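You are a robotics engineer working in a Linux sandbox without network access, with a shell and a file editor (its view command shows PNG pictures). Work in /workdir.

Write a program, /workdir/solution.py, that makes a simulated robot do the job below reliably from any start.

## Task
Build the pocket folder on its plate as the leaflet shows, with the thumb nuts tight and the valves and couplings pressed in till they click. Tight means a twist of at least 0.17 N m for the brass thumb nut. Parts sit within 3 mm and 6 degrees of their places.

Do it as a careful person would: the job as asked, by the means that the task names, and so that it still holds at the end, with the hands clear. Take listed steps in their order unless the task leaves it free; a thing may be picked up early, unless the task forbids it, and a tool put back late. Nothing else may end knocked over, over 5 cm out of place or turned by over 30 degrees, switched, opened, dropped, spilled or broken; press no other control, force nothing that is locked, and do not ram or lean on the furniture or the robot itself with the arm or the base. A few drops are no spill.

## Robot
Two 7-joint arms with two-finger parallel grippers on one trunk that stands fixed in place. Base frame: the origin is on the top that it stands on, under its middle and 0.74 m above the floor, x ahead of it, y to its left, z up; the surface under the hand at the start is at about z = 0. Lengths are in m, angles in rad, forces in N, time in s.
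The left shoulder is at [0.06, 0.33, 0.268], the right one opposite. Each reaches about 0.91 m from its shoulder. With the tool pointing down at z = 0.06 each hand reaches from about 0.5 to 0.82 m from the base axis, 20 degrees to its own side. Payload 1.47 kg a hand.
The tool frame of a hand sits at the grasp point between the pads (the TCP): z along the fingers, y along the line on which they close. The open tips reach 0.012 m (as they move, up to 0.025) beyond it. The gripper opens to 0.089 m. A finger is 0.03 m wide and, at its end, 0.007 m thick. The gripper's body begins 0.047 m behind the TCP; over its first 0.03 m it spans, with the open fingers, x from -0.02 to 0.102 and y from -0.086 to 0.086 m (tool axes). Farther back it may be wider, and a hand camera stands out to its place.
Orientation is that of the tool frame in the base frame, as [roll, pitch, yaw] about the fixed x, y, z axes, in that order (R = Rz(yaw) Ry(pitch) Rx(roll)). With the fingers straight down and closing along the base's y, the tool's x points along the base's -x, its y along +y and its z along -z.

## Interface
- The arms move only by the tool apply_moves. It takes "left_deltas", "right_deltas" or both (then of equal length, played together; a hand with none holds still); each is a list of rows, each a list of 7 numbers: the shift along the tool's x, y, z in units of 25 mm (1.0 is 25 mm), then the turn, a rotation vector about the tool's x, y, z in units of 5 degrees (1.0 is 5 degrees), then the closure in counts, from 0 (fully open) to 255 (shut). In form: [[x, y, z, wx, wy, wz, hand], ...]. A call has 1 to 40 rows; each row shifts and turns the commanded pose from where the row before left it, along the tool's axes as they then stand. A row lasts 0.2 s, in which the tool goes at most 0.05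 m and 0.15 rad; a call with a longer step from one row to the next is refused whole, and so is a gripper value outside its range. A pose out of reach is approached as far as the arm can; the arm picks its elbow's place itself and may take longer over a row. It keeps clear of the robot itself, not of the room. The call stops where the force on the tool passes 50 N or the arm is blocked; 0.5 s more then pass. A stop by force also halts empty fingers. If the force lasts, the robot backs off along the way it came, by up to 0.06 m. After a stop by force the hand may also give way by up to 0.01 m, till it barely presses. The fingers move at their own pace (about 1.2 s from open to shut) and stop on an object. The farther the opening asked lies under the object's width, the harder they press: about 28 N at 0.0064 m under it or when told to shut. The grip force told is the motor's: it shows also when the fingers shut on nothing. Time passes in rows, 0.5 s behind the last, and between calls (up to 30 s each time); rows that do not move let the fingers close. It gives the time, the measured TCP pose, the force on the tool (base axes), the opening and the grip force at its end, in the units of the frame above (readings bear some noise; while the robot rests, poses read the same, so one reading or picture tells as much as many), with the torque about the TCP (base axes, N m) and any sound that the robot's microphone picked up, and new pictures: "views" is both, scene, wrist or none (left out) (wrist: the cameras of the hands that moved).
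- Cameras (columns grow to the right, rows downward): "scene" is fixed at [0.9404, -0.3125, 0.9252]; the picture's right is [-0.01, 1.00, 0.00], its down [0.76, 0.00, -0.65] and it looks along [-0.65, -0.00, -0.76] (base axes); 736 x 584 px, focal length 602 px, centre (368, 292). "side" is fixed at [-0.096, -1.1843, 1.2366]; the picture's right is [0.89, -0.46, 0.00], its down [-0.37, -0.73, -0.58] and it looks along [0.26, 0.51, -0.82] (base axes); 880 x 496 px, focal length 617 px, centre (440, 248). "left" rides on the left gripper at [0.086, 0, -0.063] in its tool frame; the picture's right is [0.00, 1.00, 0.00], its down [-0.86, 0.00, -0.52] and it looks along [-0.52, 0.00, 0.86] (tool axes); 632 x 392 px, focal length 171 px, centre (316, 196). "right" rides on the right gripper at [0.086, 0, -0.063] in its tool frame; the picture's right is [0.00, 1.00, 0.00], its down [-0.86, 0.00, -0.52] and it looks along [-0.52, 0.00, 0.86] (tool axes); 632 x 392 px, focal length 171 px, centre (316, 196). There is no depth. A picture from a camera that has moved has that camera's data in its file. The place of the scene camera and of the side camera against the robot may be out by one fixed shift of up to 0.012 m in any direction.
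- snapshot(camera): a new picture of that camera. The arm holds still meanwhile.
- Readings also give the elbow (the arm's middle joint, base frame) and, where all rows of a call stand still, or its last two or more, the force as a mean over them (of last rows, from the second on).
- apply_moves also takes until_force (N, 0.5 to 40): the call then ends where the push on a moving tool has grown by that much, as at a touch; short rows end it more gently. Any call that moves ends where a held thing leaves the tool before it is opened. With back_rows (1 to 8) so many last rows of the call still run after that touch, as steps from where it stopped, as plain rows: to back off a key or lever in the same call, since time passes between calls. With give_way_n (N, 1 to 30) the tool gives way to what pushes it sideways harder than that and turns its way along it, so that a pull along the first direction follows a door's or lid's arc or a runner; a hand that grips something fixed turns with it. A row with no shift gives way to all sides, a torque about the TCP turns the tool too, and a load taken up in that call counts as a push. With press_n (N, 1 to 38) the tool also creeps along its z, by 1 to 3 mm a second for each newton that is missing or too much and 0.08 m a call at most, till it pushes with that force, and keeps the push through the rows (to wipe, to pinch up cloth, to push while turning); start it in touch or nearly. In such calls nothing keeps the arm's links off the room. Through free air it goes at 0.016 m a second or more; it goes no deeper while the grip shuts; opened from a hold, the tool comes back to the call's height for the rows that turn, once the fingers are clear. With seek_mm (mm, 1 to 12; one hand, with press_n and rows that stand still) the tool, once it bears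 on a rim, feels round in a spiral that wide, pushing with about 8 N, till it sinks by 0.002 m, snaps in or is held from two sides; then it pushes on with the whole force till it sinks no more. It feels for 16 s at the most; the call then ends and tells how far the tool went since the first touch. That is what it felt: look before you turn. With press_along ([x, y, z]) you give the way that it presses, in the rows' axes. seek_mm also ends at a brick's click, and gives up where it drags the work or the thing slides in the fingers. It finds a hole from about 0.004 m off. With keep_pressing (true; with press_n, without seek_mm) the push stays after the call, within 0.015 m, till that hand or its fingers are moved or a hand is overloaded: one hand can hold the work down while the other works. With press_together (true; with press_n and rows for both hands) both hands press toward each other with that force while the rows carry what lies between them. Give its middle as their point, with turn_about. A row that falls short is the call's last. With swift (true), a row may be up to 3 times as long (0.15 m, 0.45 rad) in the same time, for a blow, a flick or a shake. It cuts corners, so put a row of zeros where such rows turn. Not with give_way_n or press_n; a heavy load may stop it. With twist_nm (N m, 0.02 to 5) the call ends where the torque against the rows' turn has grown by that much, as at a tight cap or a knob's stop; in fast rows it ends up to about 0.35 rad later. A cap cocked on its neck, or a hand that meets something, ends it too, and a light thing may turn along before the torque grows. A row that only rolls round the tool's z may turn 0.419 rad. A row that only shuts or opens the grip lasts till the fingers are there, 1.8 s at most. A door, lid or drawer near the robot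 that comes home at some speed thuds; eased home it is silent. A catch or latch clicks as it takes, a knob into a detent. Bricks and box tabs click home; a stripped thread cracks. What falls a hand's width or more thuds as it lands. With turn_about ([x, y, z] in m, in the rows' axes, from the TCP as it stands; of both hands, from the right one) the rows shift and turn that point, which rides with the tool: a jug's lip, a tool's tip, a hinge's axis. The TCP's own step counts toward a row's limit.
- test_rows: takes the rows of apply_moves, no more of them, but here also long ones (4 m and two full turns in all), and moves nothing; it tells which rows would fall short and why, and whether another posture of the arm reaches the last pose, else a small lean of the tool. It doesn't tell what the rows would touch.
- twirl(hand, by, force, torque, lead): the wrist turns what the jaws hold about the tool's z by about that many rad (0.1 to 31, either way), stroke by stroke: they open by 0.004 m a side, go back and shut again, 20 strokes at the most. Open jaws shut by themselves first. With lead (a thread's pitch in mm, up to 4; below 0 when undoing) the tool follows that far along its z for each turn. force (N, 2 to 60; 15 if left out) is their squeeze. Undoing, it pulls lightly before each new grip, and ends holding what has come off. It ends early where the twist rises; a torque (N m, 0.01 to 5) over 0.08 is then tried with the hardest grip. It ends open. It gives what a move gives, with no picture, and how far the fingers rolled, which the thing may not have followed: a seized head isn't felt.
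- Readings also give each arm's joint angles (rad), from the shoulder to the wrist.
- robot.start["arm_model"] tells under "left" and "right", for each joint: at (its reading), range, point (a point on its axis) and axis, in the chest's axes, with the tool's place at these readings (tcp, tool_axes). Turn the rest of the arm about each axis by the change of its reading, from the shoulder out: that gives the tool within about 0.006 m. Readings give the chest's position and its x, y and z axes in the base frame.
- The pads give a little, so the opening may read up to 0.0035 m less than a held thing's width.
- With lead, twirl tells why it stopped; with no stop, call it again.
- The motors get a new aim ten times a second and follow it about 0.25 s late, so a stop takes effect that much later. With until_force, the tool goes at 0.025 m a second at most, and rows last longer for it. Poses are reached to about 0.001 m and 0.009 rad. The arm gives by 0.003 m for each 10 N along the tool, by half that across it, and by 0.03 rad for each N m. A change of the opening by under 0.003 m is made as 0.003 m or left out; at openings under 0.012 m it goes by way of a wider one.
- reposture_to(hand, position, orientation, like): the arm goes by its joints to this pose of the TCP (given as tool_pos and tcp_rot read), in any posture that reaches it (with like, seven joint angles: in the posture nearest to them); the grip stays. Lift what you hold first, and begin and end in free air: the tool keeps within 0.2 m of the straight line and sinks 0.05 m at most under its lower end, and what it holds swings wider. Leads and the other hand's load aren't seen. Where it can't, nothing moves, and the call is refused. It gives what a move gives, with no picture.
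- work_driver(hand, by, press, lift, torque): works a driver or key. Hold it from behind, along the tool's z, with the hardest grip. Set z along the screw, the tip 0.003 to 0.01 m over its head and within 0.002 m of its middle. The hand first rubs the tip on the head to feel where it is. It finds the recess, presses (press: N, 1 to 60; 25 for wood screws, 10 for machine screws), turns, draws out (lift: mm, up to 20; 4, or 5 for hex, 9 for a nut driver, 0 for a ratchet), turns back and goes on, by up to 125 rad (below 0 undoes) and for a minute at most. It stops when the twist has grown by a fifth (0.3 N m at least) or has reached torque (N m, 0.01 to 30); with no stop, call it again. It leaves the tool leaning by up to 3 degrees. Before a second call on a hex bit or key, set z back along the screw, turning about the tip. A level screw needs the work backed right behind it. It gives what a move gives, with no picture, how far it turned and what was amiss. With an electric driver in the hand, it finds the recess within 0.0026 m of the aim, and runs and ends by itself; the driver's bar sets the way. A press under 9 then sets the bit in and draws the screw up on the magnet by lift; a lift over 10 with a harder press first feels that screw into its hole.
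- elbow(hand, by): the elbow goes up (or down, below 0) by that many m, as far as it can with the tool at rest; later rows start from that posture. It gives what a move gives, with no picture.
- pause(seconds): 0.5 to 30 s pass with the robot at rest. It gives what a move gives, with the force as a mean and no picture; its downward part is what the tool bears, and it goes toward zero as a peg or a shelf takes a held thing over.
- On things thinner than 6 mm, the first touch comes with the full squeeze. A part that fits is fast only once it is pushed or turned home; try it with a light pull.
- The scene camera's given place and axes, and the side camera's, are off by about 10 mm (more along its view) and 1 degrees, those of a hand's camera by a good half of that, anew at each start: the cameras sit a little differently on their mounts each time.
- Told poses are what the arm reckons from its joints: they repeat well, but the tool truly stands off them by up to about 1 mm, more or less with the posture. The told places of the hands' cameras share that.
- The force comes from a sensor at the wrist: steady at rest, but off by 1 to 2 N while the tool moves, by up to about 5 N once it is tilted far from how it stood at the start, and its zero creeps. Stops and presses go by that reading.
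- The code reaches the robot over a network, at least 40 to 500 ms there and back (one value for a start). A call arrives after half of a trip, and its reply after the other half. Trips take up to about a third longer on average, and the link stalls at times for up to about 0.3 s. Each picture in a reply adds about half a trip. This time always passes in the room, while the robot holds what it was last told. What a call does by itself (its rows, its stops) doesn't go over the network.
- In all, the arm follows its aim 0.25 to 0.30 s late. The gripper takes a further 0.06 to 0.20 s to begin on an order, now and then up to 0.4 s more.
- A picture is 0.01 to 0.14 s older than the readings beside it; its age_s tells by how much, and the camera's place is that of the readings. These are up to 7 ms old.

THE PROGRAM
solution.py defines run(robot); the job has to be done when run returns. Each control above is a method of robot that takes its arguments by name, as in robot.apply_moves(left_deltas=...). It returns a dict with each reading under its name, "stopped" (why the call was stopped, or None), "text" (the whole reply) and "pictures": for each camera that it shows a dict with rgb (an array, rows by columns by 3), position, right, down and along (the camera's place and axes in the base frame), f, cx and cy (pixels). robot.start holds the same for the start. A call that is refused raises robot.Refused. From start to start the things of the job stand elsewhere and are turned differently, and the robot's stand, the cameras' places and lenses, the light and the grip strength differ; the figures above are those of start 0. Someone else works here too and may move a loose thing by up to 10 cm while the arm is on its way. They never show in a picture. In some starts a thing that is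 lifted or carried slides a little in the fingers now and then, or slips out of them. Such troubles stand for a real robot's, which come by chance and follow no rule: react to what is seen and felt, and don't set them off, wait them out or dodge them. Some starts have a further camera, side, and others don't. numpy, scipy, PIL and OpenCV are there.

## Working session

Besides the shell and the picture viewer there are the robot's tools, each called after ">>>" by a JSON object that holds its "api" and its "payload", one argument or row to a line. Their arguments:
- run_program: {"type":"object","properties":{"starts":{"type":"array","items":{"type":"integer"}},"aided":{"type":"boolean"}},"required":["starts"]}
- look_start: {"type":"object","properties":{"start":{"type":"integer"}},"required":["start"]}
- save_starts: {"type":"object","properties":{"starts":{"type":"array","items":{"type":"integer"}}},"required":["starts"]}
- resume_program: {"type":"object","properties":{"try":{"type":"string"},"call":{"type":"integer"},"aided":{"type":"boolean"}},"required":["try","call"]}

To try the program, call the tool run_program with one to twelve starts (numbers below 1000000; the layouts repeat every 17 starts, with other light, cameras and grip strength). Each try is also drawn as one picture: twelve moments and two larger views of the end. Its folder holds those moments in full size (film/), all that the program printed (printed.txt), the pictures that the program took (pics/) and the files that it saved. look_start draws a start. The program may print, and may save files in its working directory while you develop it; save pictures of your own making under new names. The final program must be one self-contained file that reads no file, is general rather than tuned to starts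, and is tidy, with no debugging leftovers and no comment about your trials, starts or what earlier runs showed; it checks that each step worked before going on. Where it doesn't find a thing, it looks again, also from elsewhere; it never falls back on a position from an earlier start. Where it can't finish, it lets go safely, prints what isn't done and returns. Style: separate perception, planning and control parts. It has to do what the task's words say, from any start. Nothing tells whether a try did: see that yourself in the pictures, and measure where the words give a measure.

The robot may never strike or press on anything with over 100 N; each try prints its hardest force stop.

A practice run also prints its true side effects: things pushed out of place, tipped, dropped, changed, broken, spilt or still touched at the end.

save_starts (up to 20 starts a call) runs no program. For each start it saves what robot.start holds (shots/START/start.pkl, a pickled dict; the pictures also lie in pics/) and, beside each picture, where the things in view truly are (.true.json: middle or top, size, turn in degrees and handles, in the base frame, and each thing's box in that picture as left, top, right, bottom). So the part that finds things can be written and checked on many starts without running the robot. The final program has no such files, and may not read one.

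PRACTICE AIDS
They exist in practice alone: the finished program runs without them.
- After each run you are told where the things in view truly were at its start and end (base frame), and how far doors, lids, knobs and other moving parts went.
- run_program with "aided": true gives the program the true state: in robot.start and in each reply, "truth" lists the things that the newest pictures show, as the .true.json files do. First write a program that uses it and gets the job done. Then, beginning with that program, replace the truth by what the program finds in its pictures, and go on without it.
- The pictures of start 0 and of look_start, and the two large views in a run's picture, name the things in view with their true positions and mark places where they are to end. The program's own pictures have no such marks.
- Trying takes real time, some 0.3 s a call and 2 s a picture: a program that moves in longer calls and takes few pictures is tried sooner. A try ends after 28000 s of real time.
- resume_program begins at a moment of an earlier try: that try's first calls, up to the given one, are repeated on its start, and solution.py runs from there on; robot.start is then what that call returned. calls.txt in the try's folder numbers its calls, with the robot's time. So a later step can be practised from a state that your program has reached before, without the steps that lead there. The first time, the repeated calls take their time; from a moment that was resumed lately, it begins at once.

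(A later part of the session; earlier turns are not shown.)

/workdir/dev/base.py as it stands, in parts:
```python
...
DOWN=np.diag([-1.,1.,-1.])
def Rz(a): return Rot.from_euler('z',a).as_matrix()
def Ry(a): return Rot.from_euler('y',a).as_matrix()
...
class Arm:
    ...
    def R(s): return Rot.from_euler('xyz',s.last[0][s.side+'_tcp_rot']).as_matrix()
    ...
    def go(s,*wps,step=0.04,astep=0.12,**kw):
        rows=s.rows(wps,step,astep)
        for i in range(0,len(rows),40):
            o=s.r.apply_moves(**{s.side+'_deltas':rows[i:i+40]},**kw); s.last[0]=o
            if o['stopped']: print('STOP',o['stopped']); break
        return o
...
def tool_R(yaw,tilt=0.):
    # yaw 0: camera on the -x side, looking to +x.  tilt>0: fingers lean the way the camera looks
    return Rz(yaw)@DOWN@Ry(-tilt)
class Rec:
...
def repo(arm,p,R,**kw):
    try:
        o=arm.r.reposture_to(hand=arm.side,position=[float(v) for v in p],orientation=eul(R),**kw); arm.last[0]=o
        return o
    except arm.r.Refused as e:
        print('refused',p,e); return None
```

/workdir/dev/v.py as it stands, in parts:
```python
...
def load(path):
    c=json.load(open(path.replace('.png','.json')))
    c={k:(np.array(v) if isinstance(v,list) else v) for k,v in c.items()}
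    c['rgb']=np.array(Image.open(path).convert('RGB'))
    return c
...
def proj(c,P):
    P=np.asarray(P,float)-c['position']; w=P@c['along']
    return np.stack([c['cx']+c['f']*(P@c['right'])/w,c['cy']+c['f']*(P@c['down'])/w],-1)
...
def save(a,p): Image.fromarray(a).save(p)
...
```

View /workdir/pics/a.png

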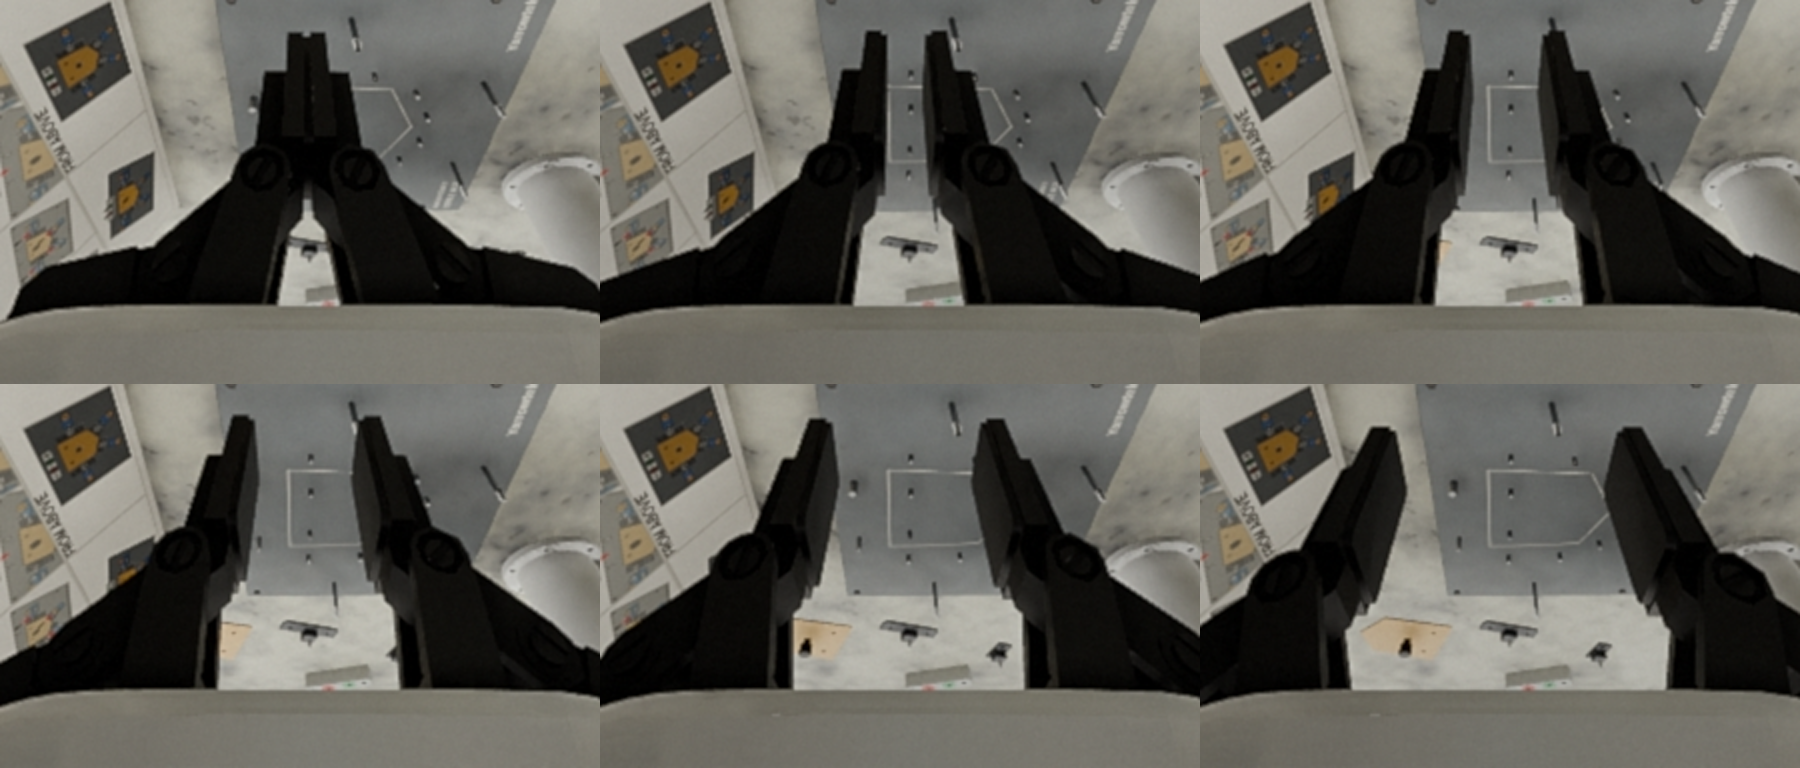

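```bash
cd /workdir; cat > solution.py <<'EOF'
import sys,time; sys.path.insert(0,'/workdir/dev')
from base import *
def run(robot):
    last=[robot.start]; rec=Rec(robot)
    L=Arm(robot,'left',last); R=Arm(robot,'right',last)
    R.go(([0.35,-0.3,0.3],DOWN))
    rng=np.random.default_rng(0); log=[]
    for yaw in (0.0,0.6):
        p=np.array([0.3503,0.2006,0.1202]); Q=tool_R(yaw)
        repo(L,p,Q); print('repo',1000*(L.p-p)); last[0]=robot.pause(seconds=1); print('pause',1000*(L.p-p))
        p0=p.copy()
        def mv(q,n=1,z=0,tag='',**kw):
            nonlocal p
            d=Q.T@(q-p)/n/0.025
            last[0]=robot.apply_moves(left_deltas=[[float(d[0]),float(d[1]),float(d[2]),0,0,0,0]]*n+[[0]*7]*z,**kw); p=q
            e=1000*(L.p-p); er=np.degrees(Rot.from_matrix(L.R@Q.T).as_rotvec())
            log.append((yaw,tag,p.copy(),L.p)); print(tag,np.round(1000*(p-p0),1),np.round(1000*(L.p-p0),1),np.round(e,1),np.round(er,2))
        for i in range(12): mv(p0+rng.uniform(-0.01,0.01,3),1,2,'big')
        for i in range(12): mv(p+rng.uniform(-0.0008,0.0008,3),1,2,'small')
        for i in range(14): mv(p+[0.00015,0,0],1,2,'x')
        for i in range(8): mv(p+rng.uniform(-0.003,0.003,3),3,2,'until',until_force=10)
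EOF
```

```text
(no output)
```

>>> {"api": "run_program", "payload": {
  "starts": [3]
}}

```text
start 3: the program ran to its end; ended at 145 s after 97 calls; force stops 0; side effects: none; picture: runs/006_start3/film.png
truly, at the start (base frame, m): pocket template middle [0.564, 0.542, 0.013], turned 70.0 degrees; long folding bar middle [0.029, 0.591, 0.014], turned -89.0 degrees; air cylinder middle [0.207, -0.118, 0.015], turned -65.0 degrees; short folding bar middle [0.225, 0.597, 0.014], turned -107.0 degrees; air cylinder middle [0.253, -0.289, 0.015], turned -13.0 degrees; short folding bar middle [0.003, 0.432, 0.014], turned -132.0 degrees; air cylinder middle [0.403, -0.308, 0.015], turned 141.0 degrees; long folding bar middle [0.384, 0.512, 0.014], turned -20.0 degrees; air cylinder middle [0.568, -0.088, 0.015], turned 95.0 degrees; air manifold middle [0.328, 0.692, 0.011], turned -161.0 degrees; brass thumb nut middle [0.196, -0.236, 0.007], turned 167.0 degrees; throttle valve middle [0.354, -0.213, 0.007], turned -57.0 degrees; brass thumb nut middle [0.183, -0.041, 0.007], turned -113.0 degrees; throttle valve middle [0.439, -0.015, 0.007], turned -6.0 degrees; brass thumb nut middle [0.086, 0.028, 0.007], turned 16.0 degrees; throttle valve middle [0.297, -0.204, 0.007], turned 145.0 degrees
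truly, at the end (base frame, m): pocket template middle [0.564, 0.542, 0.013], turned 70.0 degrees; long folding bar middle [0.029, 0.591, 0.014], turned -89.0 degrees; air cylinder middle [0.207, -0.118, 0.015], turned -65.0 degrees; short folding bar middle [0.225, 0.597, 0.014], turned -107.0 degrees; air cylinder middle [0.253, -0.289, 0.015], turned -13.0 degrees; short folding bar middle [0.003, 0.432, 0.014], turned -132.0 degrees; air cylinder middle [0.403, -0.308, 0.015], turned 141.0 degrees; long folding bar middle [0.384, 0.512, 0.014], turned -20.0 degrees; air cylinder middle [0.568, -0.088, 0.015], turned 95.0 degrees; air manifold middle [0.328, 0.692, 0.011], turned -161.0 degrees; brass thumb nut middle [0.196, -0.236, 0.007], turned 167.0 degrees; throttle valve middle [0.354, -0.213, 0.007], turned -57.0 degrees; brass thumb nut middle [0.183, -0.041, 0.007], turned -113.0 degrees; throttle valve middle [0.439, -0.015, 0.007], turned -6.0 degrees; brass thumb nut middle [0.086, 0.028, 0.007], turned 16.0 degrees; throttle valve middle [0.297, -0.204, 0.007], turned 145.0 degrees
] [0.4 0.1 0.5] [-0.16  0.17  0.03]
small [-3.9  2.3  0.9] [-3.4  1.8  1.2] [ 0.5 -0.5  0.3] [-0.16  0.17  0.03]
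small [-3.1  2.1  1. ] [-3.4  1.8  1.2] [-0.3 -0.3  0.2] [-0.16  0.17  0.03]
small [-3.   2.7  0.5] [-3.5  2.8  1.1] [-0.5  0.1  0.6] [-0.16  0.17  0.03]
small [-3.1  3.3 -0.3] [-3.2  4.   0. ] [-0.1  0.7  0.3] [-0.16  0.17  0.03]
small [-2.6  3.2  0.3] [-3.1  3.9  0.1] [-0.5  0.7 -0.2] [-0.16  0.17  0.03]
small [-3.4  3.  -0.4] [-3.1  2.9 -0.1] [ 0.3 -0.1  0.3] [-0.16  0.17  0.03]
small [-3.2  2.6 -0.1] [-3.1  2.9 -0.2] [ 0.1  0.3 -0.1] [-0.16  0.17  0.03]
small [-2.5  2.   0.5] [-2.3  1.5  0.6] [ 0.2 -0.5  0.1] [-0.16  0.17  0.03]
small [-3.2  1.8  0.4] [-3.2  1.8  0.9] [-0.  -0.   0.5] [-0.16  0.17  0.03]
small [-3.2  2.6  0.8] [-3.2  2.9  0.6] [-0.   0.3 -0.2] [-0.16  0.17  0.03]
small [-3.5  2.2  1.4] [-3.   2.8  1.8] [0.5 0.6 0.4] [-0.16  0.17  0.03]
x [-3.3  2.2  1.4] [-3.1  2.8  1.7] [0.2 0.6 0.3] [-0.16  0.17  0.03]
x [-3.2  2.2  1.4] [-3.1  2.8  1.7] [0.1 0.6 0.3] [-0.16  0.17  0.03]
x [-3.   2.2  1.4] [-3.1  2.8  1.7] [-0.1  0.6  0.3] [-0.16  0.17  0.03]
x [-2.9  2.2  1.4] [-3.1  2.8  1.7] [-0.2  0.6  0.3] [-0.16  0.17  0.03]
x [-2.7  2.2  1.4] [-3.3  1.8  1.7] [-0.6 -0.4  0.3] [-0.16  0.17  0.03]
x [-2.6  2.2  1.4] [-3.3  1.9  1.7] [-0.7 -0.3  0.3] [-0.16  0.17  0.03]
x [-2.4  2.2  1.4] [-3.3  1.9  1.7] [-0.9 -0.3  0.3] [-0.16  0.17  0.03]
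x [-2.3  2.2  1.4] [-2.1  1.7  1.6] [ 0.2 -0.5  0.2] [-0.16  0.17  0.03]
x [-2.1  2.2  1.4] [-2.1  1.7  1.6] [ 0.  -0.5  0.2] [-0.16  0.17  0.03]
x [-2.   2.2  1.4] [-2.1  1.7  1.6] [-0.1 -0.5  0.2] [-0.16  0.17  0.03]
x [-1.8  2.2  1.4] [-2.1  1.7  1.6] [-0.3 -0.5  0.2] [-0.16  0.17  0.03]
x [-1.7  2.2  1.4] [-2.1  1.7  1.6] [-0.4 -0.5  0.2] [-0.16  0.17  0.03]
x [-1.5  2.2  1.4] [-2.1  1.7  1.6] [-0.6 -0.5  0.2] [-0.16  0.17  0.03]
x [-1.4  2.2  1.4] [-2.1  1.7  1.7] [-0.7 -0.5  0.3] [-0.16  0.17  0.03]
until [0.9 2.3 0.5] [0.6 1.5 0.2] [-0.3 -0.8 -0.3] [-0.16  0.17  0.03]
until [ 3.9  1.2 -1.4] [ 3.3  0.4 -1.4] [-0.6 -0.8  0. ] [-0.16  0.17  0.03]
until [ 6.2  3.1 -0.4] [ 5.4  2.7 -0.6] [-0.8 -0.4 -0.2] [-0.16  0.17  0.03]
until [8.9 5.6 1.1] [8.3 5.2 0.7] [-0.6 -0.4 -0.4] [-0.16  0.17  0.03]
until [11.1  4.1 -1.1] [10.7  3.7 -0.9] [-0.4 -0.4  0.2] [-0.16  0.17  0.03]
until [12.1  5.4 -3.1] [11.6  4.7 -2.8] [-0.5 -0.7  0.3] [-0.16  0.17  0.03]
until [11.5  7.8 -2.7] [10.8  7.6 -3.1] [-0.7 -0.2 -0.4] [-0.16  0.17  0.03]
until [11.9  6.  -2.6] [11.6  5.6 -2.3] [-0.3 -0.4  0.3] [-0.16  0.17  0.03]
```

```bash
cd /workdir; cat runs/006_start3/printed.txt
```

```text
repo [-0.6  0.3 -0.2]
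pause [-0.3  0.4  0.2]
big [ 2.7 -4.6 -9.2] [ 2.5 -4.5 -9.3] [-0.2  0.1 -0.1] [ 0.09 -0.11  0.21]
big [-9.7  6.3  8.3] [-9.8  6.8  8.2] [-0.1  0.5 -0.1] [ 0.09 -0.11  0.09]
big [2.1 4.6 0.9] [2.  5.  1.1] [-0.1  0.4  0.2] [ 0.09 -0.11  0.21]
big [ 8.7  6.3 -9.9] [  8.6   6.7 -10. ] [-0.1  0.4 -0.1] [ 0.09 -0.11  0.21]
big [ 7.1 -9.3  4.6] [ 6.8 -9.1  4.4] [-0.3  0.2 -0.2] [ 0.09 -0.17  0.21]
big [-6.5  7.3  0.8] [-6.5  6.7  0.3] [-0.  -0.6 -0.5] [ 0.09 -0.11  0.09]
big [-4.  -1.5 -9.4] [-3.8 -1.1 -9.7] [ 0.2  0.4 -0.3] [ 0.09 -0.11  0.21]
big [-7.5  3.4  2.9] [-7.4  3.3  2.9] [ 0.1 -0.1 -0. ] [ 0.09 -0.11  0.21]
big [ 2.3 -2.3  9.9] [ 2.4 -1.8  9.9] [ 0.1  0.5 -0. ] [ 0.09 -0.11  0.21]
big [9.6 3.7 3. ] [9.6 4.6 2.8] [-0.   0.9 -0.2] [ 0.09 -0.11  0.21]
big [ 3.8 -2.2 -7.3] [ 3.3 -2.1 -7.8] [-0.5  0.1 -0.5] [ 0.09 -0.11  0.09]
big [ 4.4  0.5 -3.8] [ 5.2  0.7 -4.3] [ 0.8  0.2 -0.5] [ 0.09 -0.11  0.21]
small [ 4.4  1.1 -3.1] [ 4.4  0.9 -3.1] [-0.  -0.2  0. ] [ 0.09 -0.11  0.21]
small [ 4.2  1.2 -3.4] [ 4.5  0.9 -3.1] [ 0.3 -0.3  0.3] [ 0.09 -0.11  0.21]
small [ 4.3  1.  -3.6] [ 4.5  0.8 -3.1] [ 0.2 -0.2  0.5] [ 0.09 -0.11  0.21]
small [ 5.   0.5 -3.4] [ 4.5  0.9 -3.1] [-0.5  0.4  0.3] [ 0.09 -0.11  0.21]
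small [ 4.3  1.1 -2.9] [ 4.5  0.9 -3.1] [ 0.2 -0.2 -0.2] [ 0.09 -0.11  0.21]
small [ 3.9  1.7 -3.6] [ 3.5  1.9 -3.4] [-0.4  0.2  0.2] [ 0.09 -0.11  0.21]
small [ 3.6  1.1 -3.7] [ 3.7  0.8 -4.2] [ 0.1 -0.3 -0.5] [ 0.09 -0.11  0.21]
small [ 4.1  0.7 -4.4] [ 3.7  0.8 -4.2] [-0.4  0.1  0.2] [ 0.09 -0.11  0.21]
small [ 3.9  0.2 -5.1] [ 3.4 -0.1 -5.2] [-0.5 -0.3 -0.1] [ 0.09 -0.11  0.21]
small [ 4.1 -0.1 -4.8] [ 3.4 -0.1 -5.2] [-0.7  0.  -0.4] [ 0.09 -0.11  0.21]
small [ 3.6  0.6 -5. ] [ 3.4  1.  -5.4] [-0.2  0.4 -0.4] [ 0.09 -0.11  0.21]
small [ 2.9  0.8 -4.3] [ 2.3  0.9 -4.4] [-0.6  0.1 -0.1] [ 0.09 -0.11  0.21]
x [ 3.1  0.8 -4.3] [ 2.3  0.8 -4.3] [-0.8 -0.   0. ] [ 0.09 -0.11  0.21]
x [ 3.2  0.8 -4.3] [ 3.6  1.1 -4.2] [0.4 0.3 0.1] [ 0.09 -0.11  0.21]
x [ 3.4  0.8 -4.3] [ 3.5  1.1 -4.3] [0.1 0.3 0. ] [ 0.09 -0.11  0.21]
x [ 3.5  0.8 -4.3] [ 3.5  1.1 -4.3] [-0.   0.3  0. ] [ 0.09 -0.11  0.21]
x [ 3.7  0.8 -4.3] [ 3.5  1.1 -4.3] [-0.2  0.3  0. ] [ 0.09 -0.11  0.21]
x [ 3.8  0.8 -4.3] [ 3.5  1.1 -4.3] [-0.3  0.3  0. ] [ 0.09 -0.11  0.21]
x [ 4.   0.8 -4.3] [ 3.5  1.1 -4.3] [-0.5  0.3  0. ] [ 0.09 -0.11  0.21]
x [ 4.1  0.8 -4.3] [ 3.5  1.1 -4.3] [-0.6  0.3  0. ] [ 0.09 -0.11  0.21]
x [ 4.3  0.8 -4.3] [ 3.5  1.1 -4.3] [-0.8  0.3  0. ] [ 0.09 -0.11  0.21]
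x [ 4.4  0.8 -4.3] [ 3.5  1.1 -4.3] [-0.9  0.3  0. ] [ 0.09 -0.11  0.21]
x [ 4.6  0.8 -4.3] [ 3.5  1.1 -4.3] [-1.1  0.3  0. ] [ 0.09 -0.11  0.21]
x [ 4.7  0.8 -4.3] [ 4.5  0.8 -4.4] [-0.2 -0.  -0.1] [ 0.09 -0.11  0.21]
x [ 4.9  0.8 -4.3] [ 4.4  0.8 -4.4] [-0.5 -0.  -0.1] [ 0.09 -0.11  0.21]
x [ 5.   0.8 -4.3] [ 4.4  0.8 -4.4] [-0.6 -0.  -0.1] [ 0.09 -0.11  0.21]
until [ 4.7  3.5 -4.3] [ 4.   3.3 -4.4] [-0.7 -0.2 -0.1] [ 0.09 -0.11  0.21]
until [ 4.2  4.3 -1.3] [ 3.9  3.7 -1.3] [-0.3 -0.6  0. ] [ 0.09 -0.17  0.21]
until [6.9 4.  0.2] [6.4 3.9 0. ] [-0.5 -0.1 -0.2] [ 0.09 -0.11  0.21]
until [6.9 4.2 1.9] [6.6 3.8 1.9] [-0.3 -0.4 -0. ] [ 0.09 -0.11  0.21]
until [6.4 5.6 3.2] [5.4 5.1 2.9] [-1.  -0.5 -0.3] [ 0.09 -0.11  0.09]
until [9.  3.3 4.6] [8.5 3.1 4.4] [-0.5 -0.2 -0.2] [ 0.09 -0.11  0.21]
until [11.6  6.1  1.6] [10.9  5.6  2.1] [-0.7 -0.5  0.5] [ 0.09 -0.11  0.21]
until [13.7  9.   4.4] [12.8  8.8  4.1] [-0.9 -0.2 -0.3] [ 0.09 -0.11  0.21]
repo [-0.3  0.5 -0.4]
pause [-0.2  0.5 -0.4]
big [-7.   9.5  7.8] [-7.3  9.5  7.8] [-0.3  0.   0. ] [-0.26 -0.18  0.03]
big [ 6.4 -0.4 -5.4] [ 6.5 -0.6 -5.6] [ 0.1 -0.2 -0.2] [-0.16  0.17  0.03]
big [ 6.   8.5 -4.7] [ 5.7  8.4 -4.4] [-0.3 -0.1  0.3] [-0.16  0.17  0.03]
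big [ 0.8 -1.1  8.6] [ 0.7 -0.8  8.7] [-0.1  0.3  0.1] [-0.09  0.08  0.03]
big [-9.2  4.6  2.3] [-9.4  4.7  2.3] [-0.2  0.1  0. ] [-0.16  0.17  0.03]
big [-9.4  4.4 -9.7] [-9.8  4.5 -9.4] [-0.4  0.1  0.3] [-0.16  0.17  0.03]
big [5.2 0.3 8.6] [5.  0.9 8.4] [-0.2  0.6 -0.2] [-0.16  0.17  0.03]
big [-8.7  6.8 -8.7] [-9.1  7.1 -8.6] [-0.4  0.3  0.1] [-0.16  0.17  0.03]
big [-3.1 -1.4  9.3] [-3.1 -1.4  9.5] [ 0.  -0.   0.2] [-0.16  0.17  0.03]
big [ 1.2 -4.8 -5.2] [ 1.2 -5.  -5.4] [-0.  -0.2 -0.2] [-0.16  0.17  0.03]
big [ 7.8 -5.5 -7.5] [ 8.2 -5.4 -7.4] [0.4 0.1 0.1] [-0.16  0.17  0.03]
big [-4.2  1.7  1.1] [-4.4  1.9  1.1] [-0.2  0.2  0. ] [-0.16  0.17  0.03]
small [-3.7  1.8  0.7] [-3.3  1.9  1.2] [0.4 0.1 0.5] [-0.16  0.17  0.03]
small [-3.9  2.3  0.9] [-3.4  1.8  1.2] [ 0.5 -0.5  0.3] [-0.16  0.17  0.03]
small [-3.1  2.1  1. ] [-3.4  1.8  1.2] [-0.3 -0.3  0.2] [-0.16  0.17  0.03]
small [-3.   2.7  0.5] [-3.5  2.8  1.1] [-0.5  0.1  0.6] [-0.16  0.17  0.03]
small [-3.1  3.3 -0.3] [-3.2  4.   0. ] [-0.1  0.7  0.3] [-0.16  0.17  0.03]
small [-2.6  3.2  0.3] [-3.1  3.9  0.1] [-0.5  0.7 -0.2] [-0.16  0.17  0.03]
small [-3.4  3.  -0.4] [-3.1  2.9 -0.1] [ 0.3 -0.1  0.3] [-0.16  0.17  0.03]
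small [-3.2  2.6 -0.1] [-3.1  2.9 -0.2] [ 0.1  0.3 -0.1] [-0.16  0.17  0.03]
small [-2.5  2.   0.5] [-2.3  1.5  0.6] [ 0.2 -0.5  0.1] [-0.16  0.17  0.03]
small [-3.2  1.8  0.4] [-3.2  1.8  0.9] [-0.  -0.   0.5] [-0.16  0.17  0.03]
small [-3.2  2.6  0.8] [-3.2  2.9  0.6] [-0.   0.3 -0.2] [-0.16  0.17  0.03]
small [-3.5  2.2  1.4] [-3.   2.8  1.8] [0.5 0.6 0.4] [-0.16  0.17  0.03]
x [-3.3  2.2  1.4] [-3.1  2.8  1.7] [0.2 0.6 0.3] [-0.16  0.17  0.03]
x [-3.2  2.2  1.4] [-3.1  2.8  1.7] [0.1 0.6 0.3] [-0.16  0.17  0.03]
x [-3.   2.2  1.4] [-3.1  2.8  1.7] [-0.1  0.6  0.3] [-0.16  0.17  0.03]
x [-2.9  2.2  1.4] [-3.1  2.8  1.7] [-0.2  0.6  0.3] [-0.16  0.17  0.03]
x [-2.7  2.2  1.4] [-3.3  1.8  1.7] [-0.6 -0.4  0.3] [-0.16  0.17  0.03]
x [-2.6  2.2  1.4] [-3.3  1.9  1.7] [-0.7 -0.3  0.3] [-0.16  0.17  0.03]
x [-2.4  2.2  1.4] [-3.3  1.9  1.7] [-0.9 -0.3  0.3] [-0.16  0.17  0.03]
x [-2.3  2.2  1.4] [-2.1  1.7  1.6] [ 0.2 -0.5  0.2] [-0.16  0.17  0.03]
x [-2.1  2.2  1.4] [-2.1  1.7  1.6] [ 0.  -0.5  0.2] [-0.16  0.17  0.03]
x [-2.   2.2  1.4] [-2.1  1.7  1.6] [-0.1 -0.5  0.2] [-0.16  0.17  0.03]
x [-1.8  2.2  1.4] [-2.1  1.7  1.6] [-0.3 -0.5  0.2] [-0.16  0.17  0.03]
x [-1.7  2.2  1.4] [-2.1  1.7  1.6] [-0.4 -0.5  0.2] [-0.16  0.17  0.03]
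x [-1.5  2.2  1.4] [-2.1  1.7  1.6] [-0.6 -0.5  0.2] [-0.16  0.17  0.03]
x [-1.4  2.2  1.4] [-2.1  1.7  1.7] [-0.7 -0.5  0.3] [-0.16  0.17  0.03]
until [0.9 2.3 0.5] [0.6 1.5 0.2] [-0.3 -0.8 -0.3] [-0.16  0.17  0.03]
until [ 3.9  1.2 -1.4] [ 3.3  0.4 -1.4] [-0.6 -0.8  0. ] [-0.16  0.17  0.03]
until [ 6.2  3.1 -0.4] [ 5.4  2.7 -0.6] [-0.8 -0.4 -0.2] [-0.16  0.17  0.03]
until [8.9 5.6 1.1] [8.3 5.2 0.7] [-0.6 -0.4 -0.4] [-0.16  0.17  0.03]
until [11.1  4.1 -1.1] [10.7  3.7 -0.9] [-0.4 -0.4  0.2] [-0.16  0.17  0.03]
until [12.1  5.4 -3.1] [11.6  4.7 -2.8] [-0.5 -0.7  0.3] [-0.16  0.17  0.03]
until [11.5  7.8 -2.7] [10.8  7.6 -3.1] [-0.7 -0.2 -0.4] [-0.16  0.17  0.03]
until [11.9  6.  -2.6] [11.6  5.6 -2.3] [-0.3 -0.4  0.3] [-0.16  0.17  0.03]
```

```bash
cd /workdir; python3 -c "
import json,numpy as np
for s in range(17):
    T={}
    for c in ('scene','side','left','right'):
        for t in json.load(open(f'shots/{s}/pics/000_{c}.true.json'))['things']: T[t['name'],tuple(t['centre'])]=t
    out=[]
    for (n,c),t in T.items():
        dl=np.hypot(c[0]-.06,c[1]-.33);dr=np.hypot(c[0]-.06,c[1]+.33);dm=np.hypot(c[0],c[1])
        ok=[0.2<d<0.7 for d in (dl,dr)]
        if not any(ok) or dm<0.16 or min(dl,dr)<0.2: out.append('%s(%.2f,%.2f) L%.2f R%.2f M%.2f%s'%(n.split()[-1][:4],c[0],c[1],dl,dr,dm,'' if any(ok) else ' !!'))
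    C=np.array([c for n,c in T]); print(s,len(T),set(n for n,c in T)-{'pocket template','long folding bar','short folding bar','air cylinder','air manifold','brass thumb nut','throttle valve'},C[:,:2].min(0),C[:,:2].max(0)); print('     ','; '.join(out))
"
```

```text
0 16 set() [ 0.064 -0.838] [0.524 0.191]
      bar(0.06,-0.15) L0.48 R0.18 M0.16; bar(0.12,0.01) L0.32 R0.35 M0.12; nut(0.11,-0.41) L0.74 R0.09 M0.42 !!
1 16 set() [ 0.109 -0.839] [0.548 0.239]
      bar(0.11,-0.22) L0.55 R0.12 M0.25; cyli(0.14,-0.46) L0.80 R0.16 M0.49 !!
2 16 set() [-0.169 -0.105] [0.642 0.614]
      cyli(0.18,0.32) L0.12 R0.66 M0.37; cyli(0.00,0.17) L0.17 R0.50 M0.17; nut(0.05,-0.07) L0.40 R0.26 M0.08; valv(0.15,-0.00) L0.34 R0.34 M0.15; nut(0.12,-0.03) L0.37 R0.30 M0.12; valv(-0.04,-0.10) L0.45 R0.25 M0.11; nut(0.10,0.25) L0.09 R0.58 M0.27
3 16 set() [ 0.003 -0.308] [0.568 0.692]
      cyli(0.25,-0.29) L0.65 R0.20 M0.38; bar(0.00,0.43) L0.12 R0.76 M0.43 !!; nut(0.20,-0.24) L0.58 R0.17 M0.31; nut(0.09,0.03) L0.30 R0.36 M0.09
4 16 set() [ 0.088 -0.229] [0.609 0.802]
      bar(0.09,0.48) L0.15 R0.81 M0.49 !!; nut(0.09,-0.12) L0.45 R0.22 M0.14; nut(0.13,0.17) L0.18 R0.50 M0.21; nut(0.18,-0.23) L0.57 R0.15 M0.29; valv(0.15,0.02) L0.32 R0.37 M0.16
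5 16 set() [ 0.086 -0.85 ] [0.526 0.204]
      bar(0.09,-0.04) L0.37 R0.29 M0.10; bar(0.10,0.08) L0.26 R0.41 M0.13; nut(0.09,-0.42) L0.75 R0.09 M0.43 !!; nut(0.15,-0.47) L0.80 R0.16 M0.49 !!
6 16 set() [ 0.041 -0.204] [0.57  0.819]
      cyli(0.04,-0.16) L0.49 R0.17 M0.16; nut(0.12,0.01) L0.32 R0.35 M0.12
7 16 set() [ 0.045 -0.207] [0.434 0.808]
      cyli(0.15,-0.21) L0.54 R0.15 M0.26; nut(0.14,0.18) L0.17 R0.52 M0.23; valv(0.07,0.07) L0.26 R0.40 M0.10; valv(0.04,0.20) L0.13 R0.53 M0.21
8 16 set() [ 0.068 -0.281] [0.61 0.66]
      cyli(0.07,0.12) L0.21 R0.45 M0.14; bar(0.07,0.46) L0.13 R0.79 M0.46 !!; nut(0.15,0.29) L0.10 R0.63 M0.33; valv(0.10,-0.15) L0.48 R0.18 M0.18
9 16 set() [ 0.047 -0.476] [0.545 0.581]
      bar(0.23,0.39) L0.18 R0.74 M0.45 !!; cyli(0.12,0.04) L0.30 R0.37 M0.12; bar(0.13,0.23) L0.12 R0.56 M0.26; bar(0.05,0.52) L0.19 R0.85 M0.52 !!
10 16 set() [ 0.027 -0.41 ] [0.474 0.599]
      cyli(0.05,-0.12) L0.45 R0.21 M0.13; bar(0.03,0.14) L0.19 R0.47 M0.14; cyli(0.10,-0.20) L0.53 R0.14 M0.23; bar(0.12,0.46) L0.15 R0.79 M0.48 !!; cyli(0.23,-0.26) L0.62 R0.18 M0.35; valv(0.17,-0.41) L0.75 R0.14 M0.45 !!
11 16 set() [ 0.076 -0.221] [0.517 0.7  ]
      cyli(0.12,0.22) L0.13 R0.55 M0.25; cyli(0.10,-0.16) L0.49 R0.18 M0.19; bar(0.15,0.38) L0.10 R0.72 M0.41 !!; cyli(0.08,0.09) L0.25 R0.42 M0.11; valv(0.14,-0.07) L0.41 R0.27 M0.15; valv(0.19,-0.19) L0.54 R0.19 M0.27
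12 16 set() [ 0.018 -0.181] [0.529 0.815]
      bar(0.02,0.51) L0.19 R0.84 M0.51 !!; cyli(0.10,0.00) L0.33 R0.33 M0.10; bar(0.12,0.49) L0.17 R0.82 M0.51 !!; nut(0.11,0.24) L0.10 R0.57 M0.26
13 16 set() [ 0.031 -0.473] [0.576 0.628]
      bar(0.03,0.16) L0.18 R0.49 M0.16; nut(0.12,0.21) L0.13 R0.55 M0.25; valv(0.12,-0.22) L0.55 R0.12 M0.25; valv(0.11,-0.08) L0.42 R0.25 M0.14; nut(0.22,-0.28) L0.63 R0.17 M0.35; valv(0.18,-0.43) L0.77 R0.16 M0.46 !!
14 16 set() [ 0.035 -0.293] [0.609 0.725]
      cyli(0.04,-0.14) L0.47 R0.19 M0.15; nut(0.13,0.25) L0.11 R0.59 M0.28; valv(0.14,-0.08) L0.42 R0.26 M0.16; nut(0.12,-0.23) L0.56 R0.12 M0.26
15 16 set() [ 0.08  -0.295] [0.531 0.654]
      bar(0.24,0.42) L0.20 R0.77 M0.48 !!; cyli(0.08,0.09) L0.24 R0.42 M0.12; cyli(0.10,-0.06) L0.39 R0.28 M0.12
16 16 set() [ 0.02  -0.335] [0.445 0.664]
      bar(0.17,0.44) L0.15 R0.77 M0.47 !!; cyli(0.02,-0.12) L0.45 R0.22 M0.12; bar(0.09,0.15) L0.18 R0.48 M0.18; cyli(0.10,0.05) L0.28 R0.39 M0.11; cyli(0.26,-0.34) L0.69 R0.20 M0.42; valv(0.22,-0.24) L0.60 R0.18 M0.33
```

```bash
cd /workdir; python3 -c "
import sys,pickle; sys.path.insert(0,'dev')
from base import *
for s in (0,3):
  S=pickle.load(open(f'shots/{s}/start.pkl','rb'))
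  for h in ('left','right'):
    m=S['arm_model'][h]; P=np.array(m['point']);A=np.array(m['axis']); tcp=np.array(m['tcp']);T=np.array(m['tool_axes']).T
    for j in range(7):
        R=Rot.from_rotvec(-A[j]/np.linalg.norm(A[j])*m['at'][j]).as_matrix(); o=P[j].copy()
        P[j+1:]=(P[j+1:]-o)@R.T+o; A[j+1:]=A[j+1:]@R.T; tcp=R@(tcp-o)+o; T=R@T
    print(h);print(np.hstack([P,A]));print(tcp,T.ravel())
"
```

```text
left
[[ 0.06    0.33    0.      0.      0.     -1.    ]
 [ 0.06    0.33    0.     -0.0001  1.      0.    ]
 [ 0.06    0.33    0.293   0.0001  0.     -1.    ]
 [ 0.1125  0.3299  0.293  -0.0001  1.      0.    ]
 [ 0.0349  0.33    0.6355  0.0001  0.0001 -1.    ]
 [ 0.0349  0.33    0.6355 -0.      1.      0.    ]
 [-0.041   0.33    0.7326  0.     -0.     -1.    ]]
[-0.0411  0.33    0.8824] [-1. -0. -0.  0. -1.  0. -0.  0.  1.]
right
[[ 0.06   -0.33    0.      0.      0.      1.    ]
 [ 0.06   -0.33    0.      0.      1.      0.    ]
 [ 0.06   -0.33    0.293   0.      0.      1.    ]
 [ 0.1125 -0.33    0.2931 -0.0001  1.      0.0001]
 [ 0.0351 -0.3301  0.6356  0.0001 -0.0001  1.    ]
 [ 0.0351 -0.3301  0.6356 -0.0002  1.      0.0001]
 [-0.0409 -0.3301  0.7325  0.0001 -0.0001  1.    ]]
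[-0.0409 -0.3301  0.8823] [-1.      0.0002  0.0001 -0.0002 -1.     -0.0001  0.0001 -0.0001  1.    ]
left
[[ 0.06    0.33    0.      0.      0.     -1.    ]
 [ 0.06    0.33    0.     -0.0001  0.9999  0.    ]
 [ 0.06    0.33    0.293   0.0001 -0.     -1.0001]
 [ 0.1125  0.33    0.293  -0.0001  1.      0.    ]
 [ 0.035   0.33    0.6354  0.0001  0.0001 -1.    ]
 [ 0.035   0.33    0.6354 -0.      1.      0.0001]
 [-0.0411  0.33    0.7325  0.0001  0.0002 -1.    ]]
[-0.0411  0.3299  0.8823] [-1.     -0.0001 -0.0001  0.0001 -1.     -0.0002 -0.0001 -0.0002  1.    ]
right
[[ 0.06   -0.33    0.      0.      0.      1.    ]
 [ 0.06   -0.33    0.      0.      1.      0.    ]
 [ 0.0601 -0.33    0.293  -0.     -0.      1.    ]
 [ 0.1126 -0.33    0.293  -0.0001  1.     -0.    ]
 [ 0.0351 -0.33    0.6355  0.0001  0.0001  1.    ]
 [ 0.0351 -0.33    0.6355 -0.0001  1.     -0.0001]
 [-0.0408 -0.33    0.7325 -0.      0.0001  1.    ]]
[-0.0408 -0.3301  0.8823] [-1.      0.0001 -0.     -0.0001 -1.      0.0001 -0.      0.0001  1.    ]
```

```bash
cd /workdir; cat > dev/carve.py <<'EOF'
import sys,pickle; sys.path.insert(0,'dev')
from base import *
from v import *
def frames(q,side):
    q=np.array(q)*([-1,1,-1,1,-1,1,-1] if side=='left' else 1)
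    S=np.array([0.06,0.33 if side=='left' else -0.33,0.268])
    R1=Rz(q[0]);R2=R1@Ry(q[1]);R3=R2@Rz(q[2]);E=S+R3@[0.0525,0,0.293];R4=R3@Ry(q[3]);W=E+R4@[-0.0775,0,0.3425]
    R5=R4@Rz(q[4]);R6=R5@Ry(q[5]);F=W+R6@[-0.076,0,0.097]
    return [(np.eye(3),S),(R1,S),(R2,S),(R3,E),(R4,E),(R5,W),(R6,W)]
# chain laid out straight: carve in each link's frame
zr={0:(-0.27,-0.1),1:(-0.13,0.07),2:(-0.07,0.2),3:(-0.11,0.07),4:(-0.07,0.19),5:(-0.19,0.07),6:(-0.07,0.1)}
out=[]
for k in range(7):
    g=np.arange(-0.15,0.15,0.005); z=np.arange(*zr[k],0.005)
    G=np.stack(np.meshgrid(g,g,z,indexing='ij'),-1); hit=np.zeros(G.shape[:3]);n=np.zeros(G.shape[:3])
    for s in range(17):
        S=pickle.load(open(f'shots/{s}/start.pkl','rb'))
        for cam in ('scene','side'):
            c=S['pictures'][cam]; im=c['rgb'].astype(float); gr=im.mean(2); thr=np.percentile(gr,92)*0.74
            m=(gr>thr)&(im.max(2)-im.min(2)<0.2*gr)
            for side in ('left','right'):
                R,o=frames(S[side+'_joint angles'],side)[k]
                uv=proj(c,G@R.T+o).astype(int); ok=(uv[...,0]>=0)&(uv[...,1]>=0)&(uv[...,0]<m.shape[1])&(uv[...,1]<m.shape[0])
                hit[ok]+=m[uv[ok][:,1],uv[ok][:,0]]; n+=ok
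    f=hit/np.maximum(n,1)*(n>6)
    ims=[]
    for ax in (1,0):
        a=np.clip((f.max(ax).T[::-1]-0.6)/0.4,0,1); a=cv2.resize((a*255).astype(np.uint8),None,fx=4,fy=4,interpolation=cv2.INTER_NEAREST); a=cv2.cvtColor(a,cv2.COLOR_GRAY2RGB)
        for x in (-0.1,-0.05,0,0.05,0.1): cv2.line(a,(int((x+.15)*800),0),(int((x+.15)*800),300),(255,0,0) if x==0 else (0,120,255),1)
        for zz in np.arange(-0.25,0.25,0.05): cv2.line(a,(0,int((z[-1]-zz)*800)),(300,int((z[-1]-zz)*800)),(255,0,0) if abs(zz)<1e-6 else (0,120,255),1)
        ims.append(np.pad(a,((0,240-a.shape[0]),(0,4),(0,0)),constant_values=90))
    out.append(np.vstack(ims))
save(np.hstack(out),'pics/a.png')
EOF
python3 dev/carve.py; python3 -c "
from PIL import Image
ims=[Image.open(f'shots/{s}/pics/000_{c}.png') for s,c in ((13,'side'),(15,'side'),(16,'side'),(12,'side'))]
M=Image.new('RGB',(1760,992))
for i,m in enumerate(ims): M.paste(m,(880*(i%2),496*(i//2)))
M.save('pics/b.png')"
```

```text
(no output)
```

View /workdir/pics/a.png

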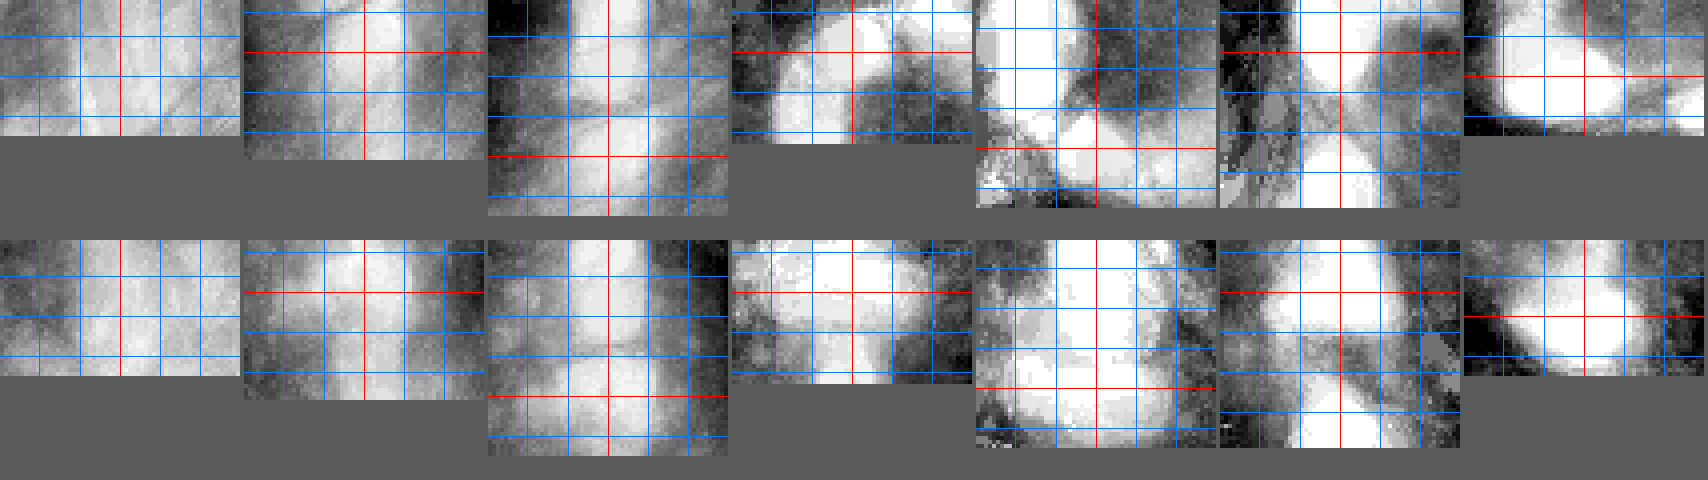

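View /workdir/pics/b.png

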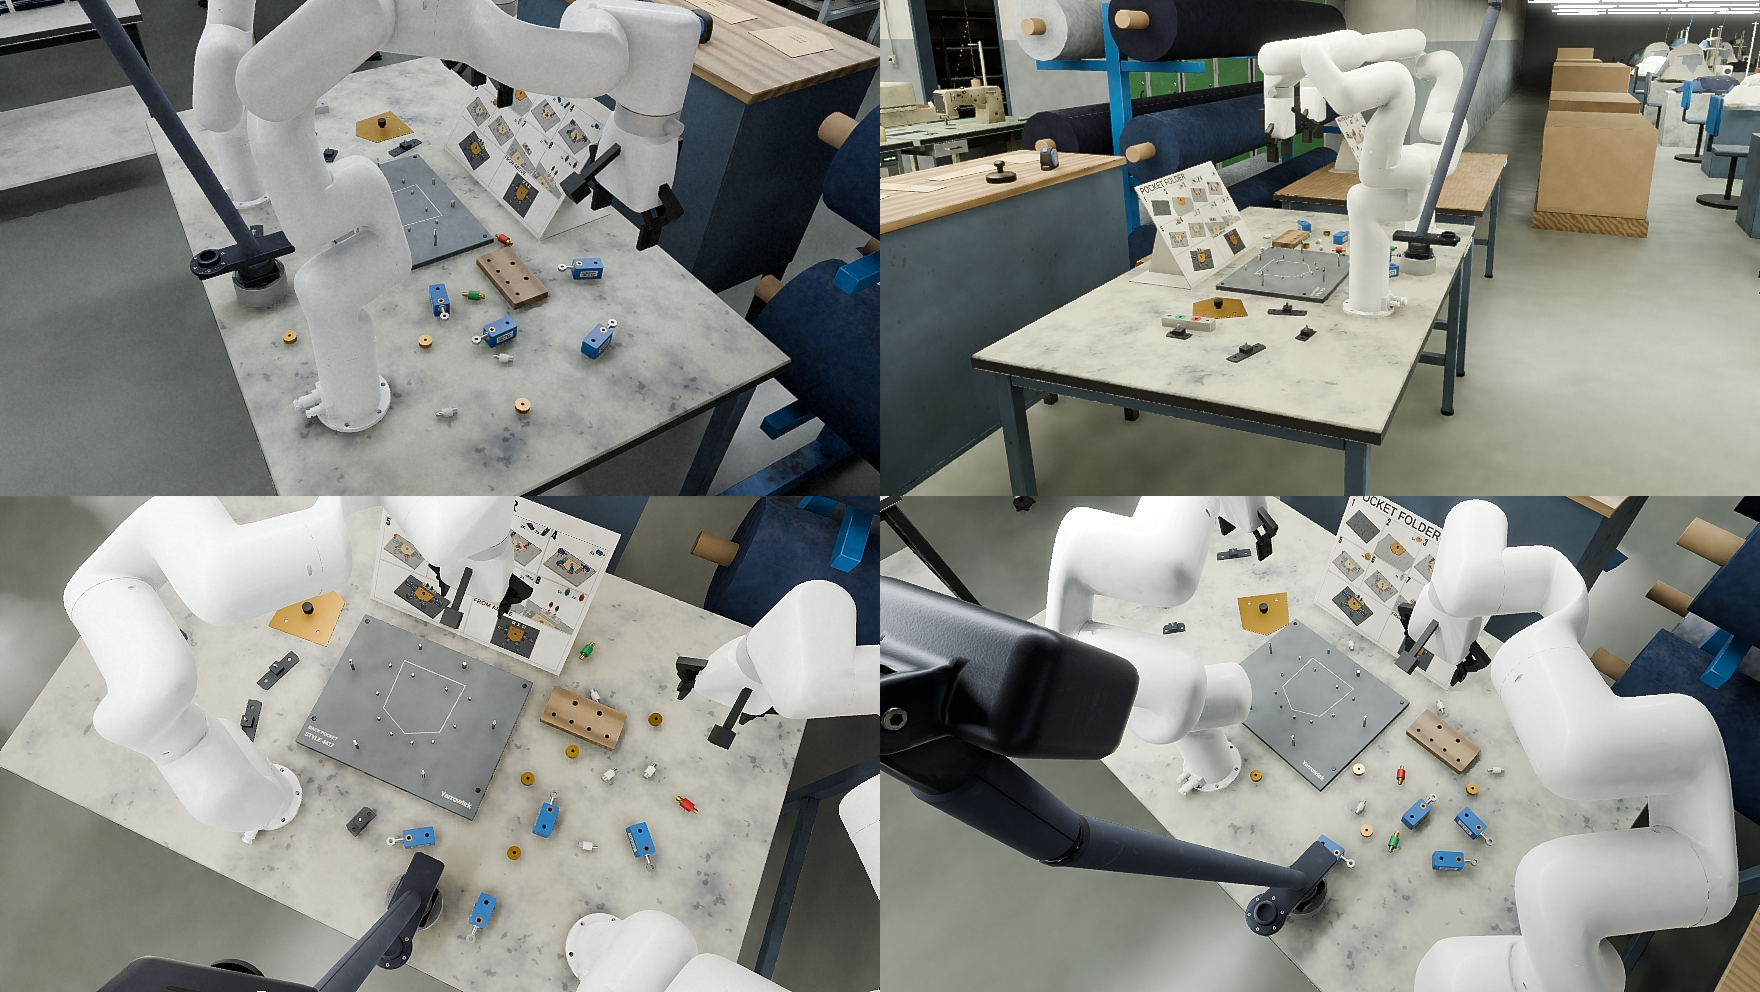

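```bash
cd /workdir; sed -i "s|uv=proj(c,G@R.T+o)|uv=proj(c,(G*([1,-1,1] if side=='left' else 1))@R.T+o)|" dev/carve.py; sed -i "s|fx=4,fy=4|fx=4,fy=4|" dev/carve.py; cat >> dev/carve.py <<'EOF'
g=np.arange(-0.3,0.15,0.005);gy=np.arange(-0.15,0.15,0.005); z=np.arange(0,1.1,0.005)
G=np.stack(np.meshgrid(g,gy,z,indexing='ij'),-1); hit=np.zeros(G.shape[:3]);n=np.zeros(G.shape[:3])
for s in range(17):
    S=pickle.load(open(f'shots/{s}/start.pkl','rb'))
    for cam in ('scene','side'):
        c=S['pictures'][cam]; im=c['rgb'].astype(float); gr=im.mean(2); thr=np.percentile(gr,92)*0.5
        m=(gr<thr)&(im[...,2]>im[...,1]*(np.median(im[...,2])/np.median(im[...,1]))*1.03)|(gr<thr*0.6)
        uv=proj(c,G).astype(int); ok=(uv[...,0]>=0)&(uv[...,1]>=0)&(uv[...,0]<m.shape[1])&(uv[...,1]<m.shape[0])&((G-c['position'])@c['along']>0)
        hit[ok]+=m[uv[ok][:,1],uv[ok][:,0]]; n+=ok
f=hit/np.maximum(n,1)*(n>3); ims=[]
for ax,g0 in ((1,-0.3),(0,-0.15)):
    a=np.clip((f.max(ax).T[::-1]-0.3)/0.6,0,1); a=cv2.cvtColor(cv2.resize((a*255).astype(np.uint8),None,fx=4,fy=4,interpolation=cv2.INTER_NEAREST),cv2.COLOR_GRAY2RGB)
    for x in np.arange(-0.3,0.15,0.05): cv2.line(a,(int((x-g0)*800),0),(int((x-g0)*800),900),(255,0,0) if abs(x)<1e-6 else (0,120,255),1)
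    for zz in np.arange(0,1.1,0.1): cv2.line(a,(0,int((1.1-zz)*800)),(400,int((1.1-zz)*800)),(0,120,255),1)
    ims.append(a)
save(np.hstack(ims),'pics/b.png')
EOF
python3 dev/carve.py
```

```text
(no output)
```

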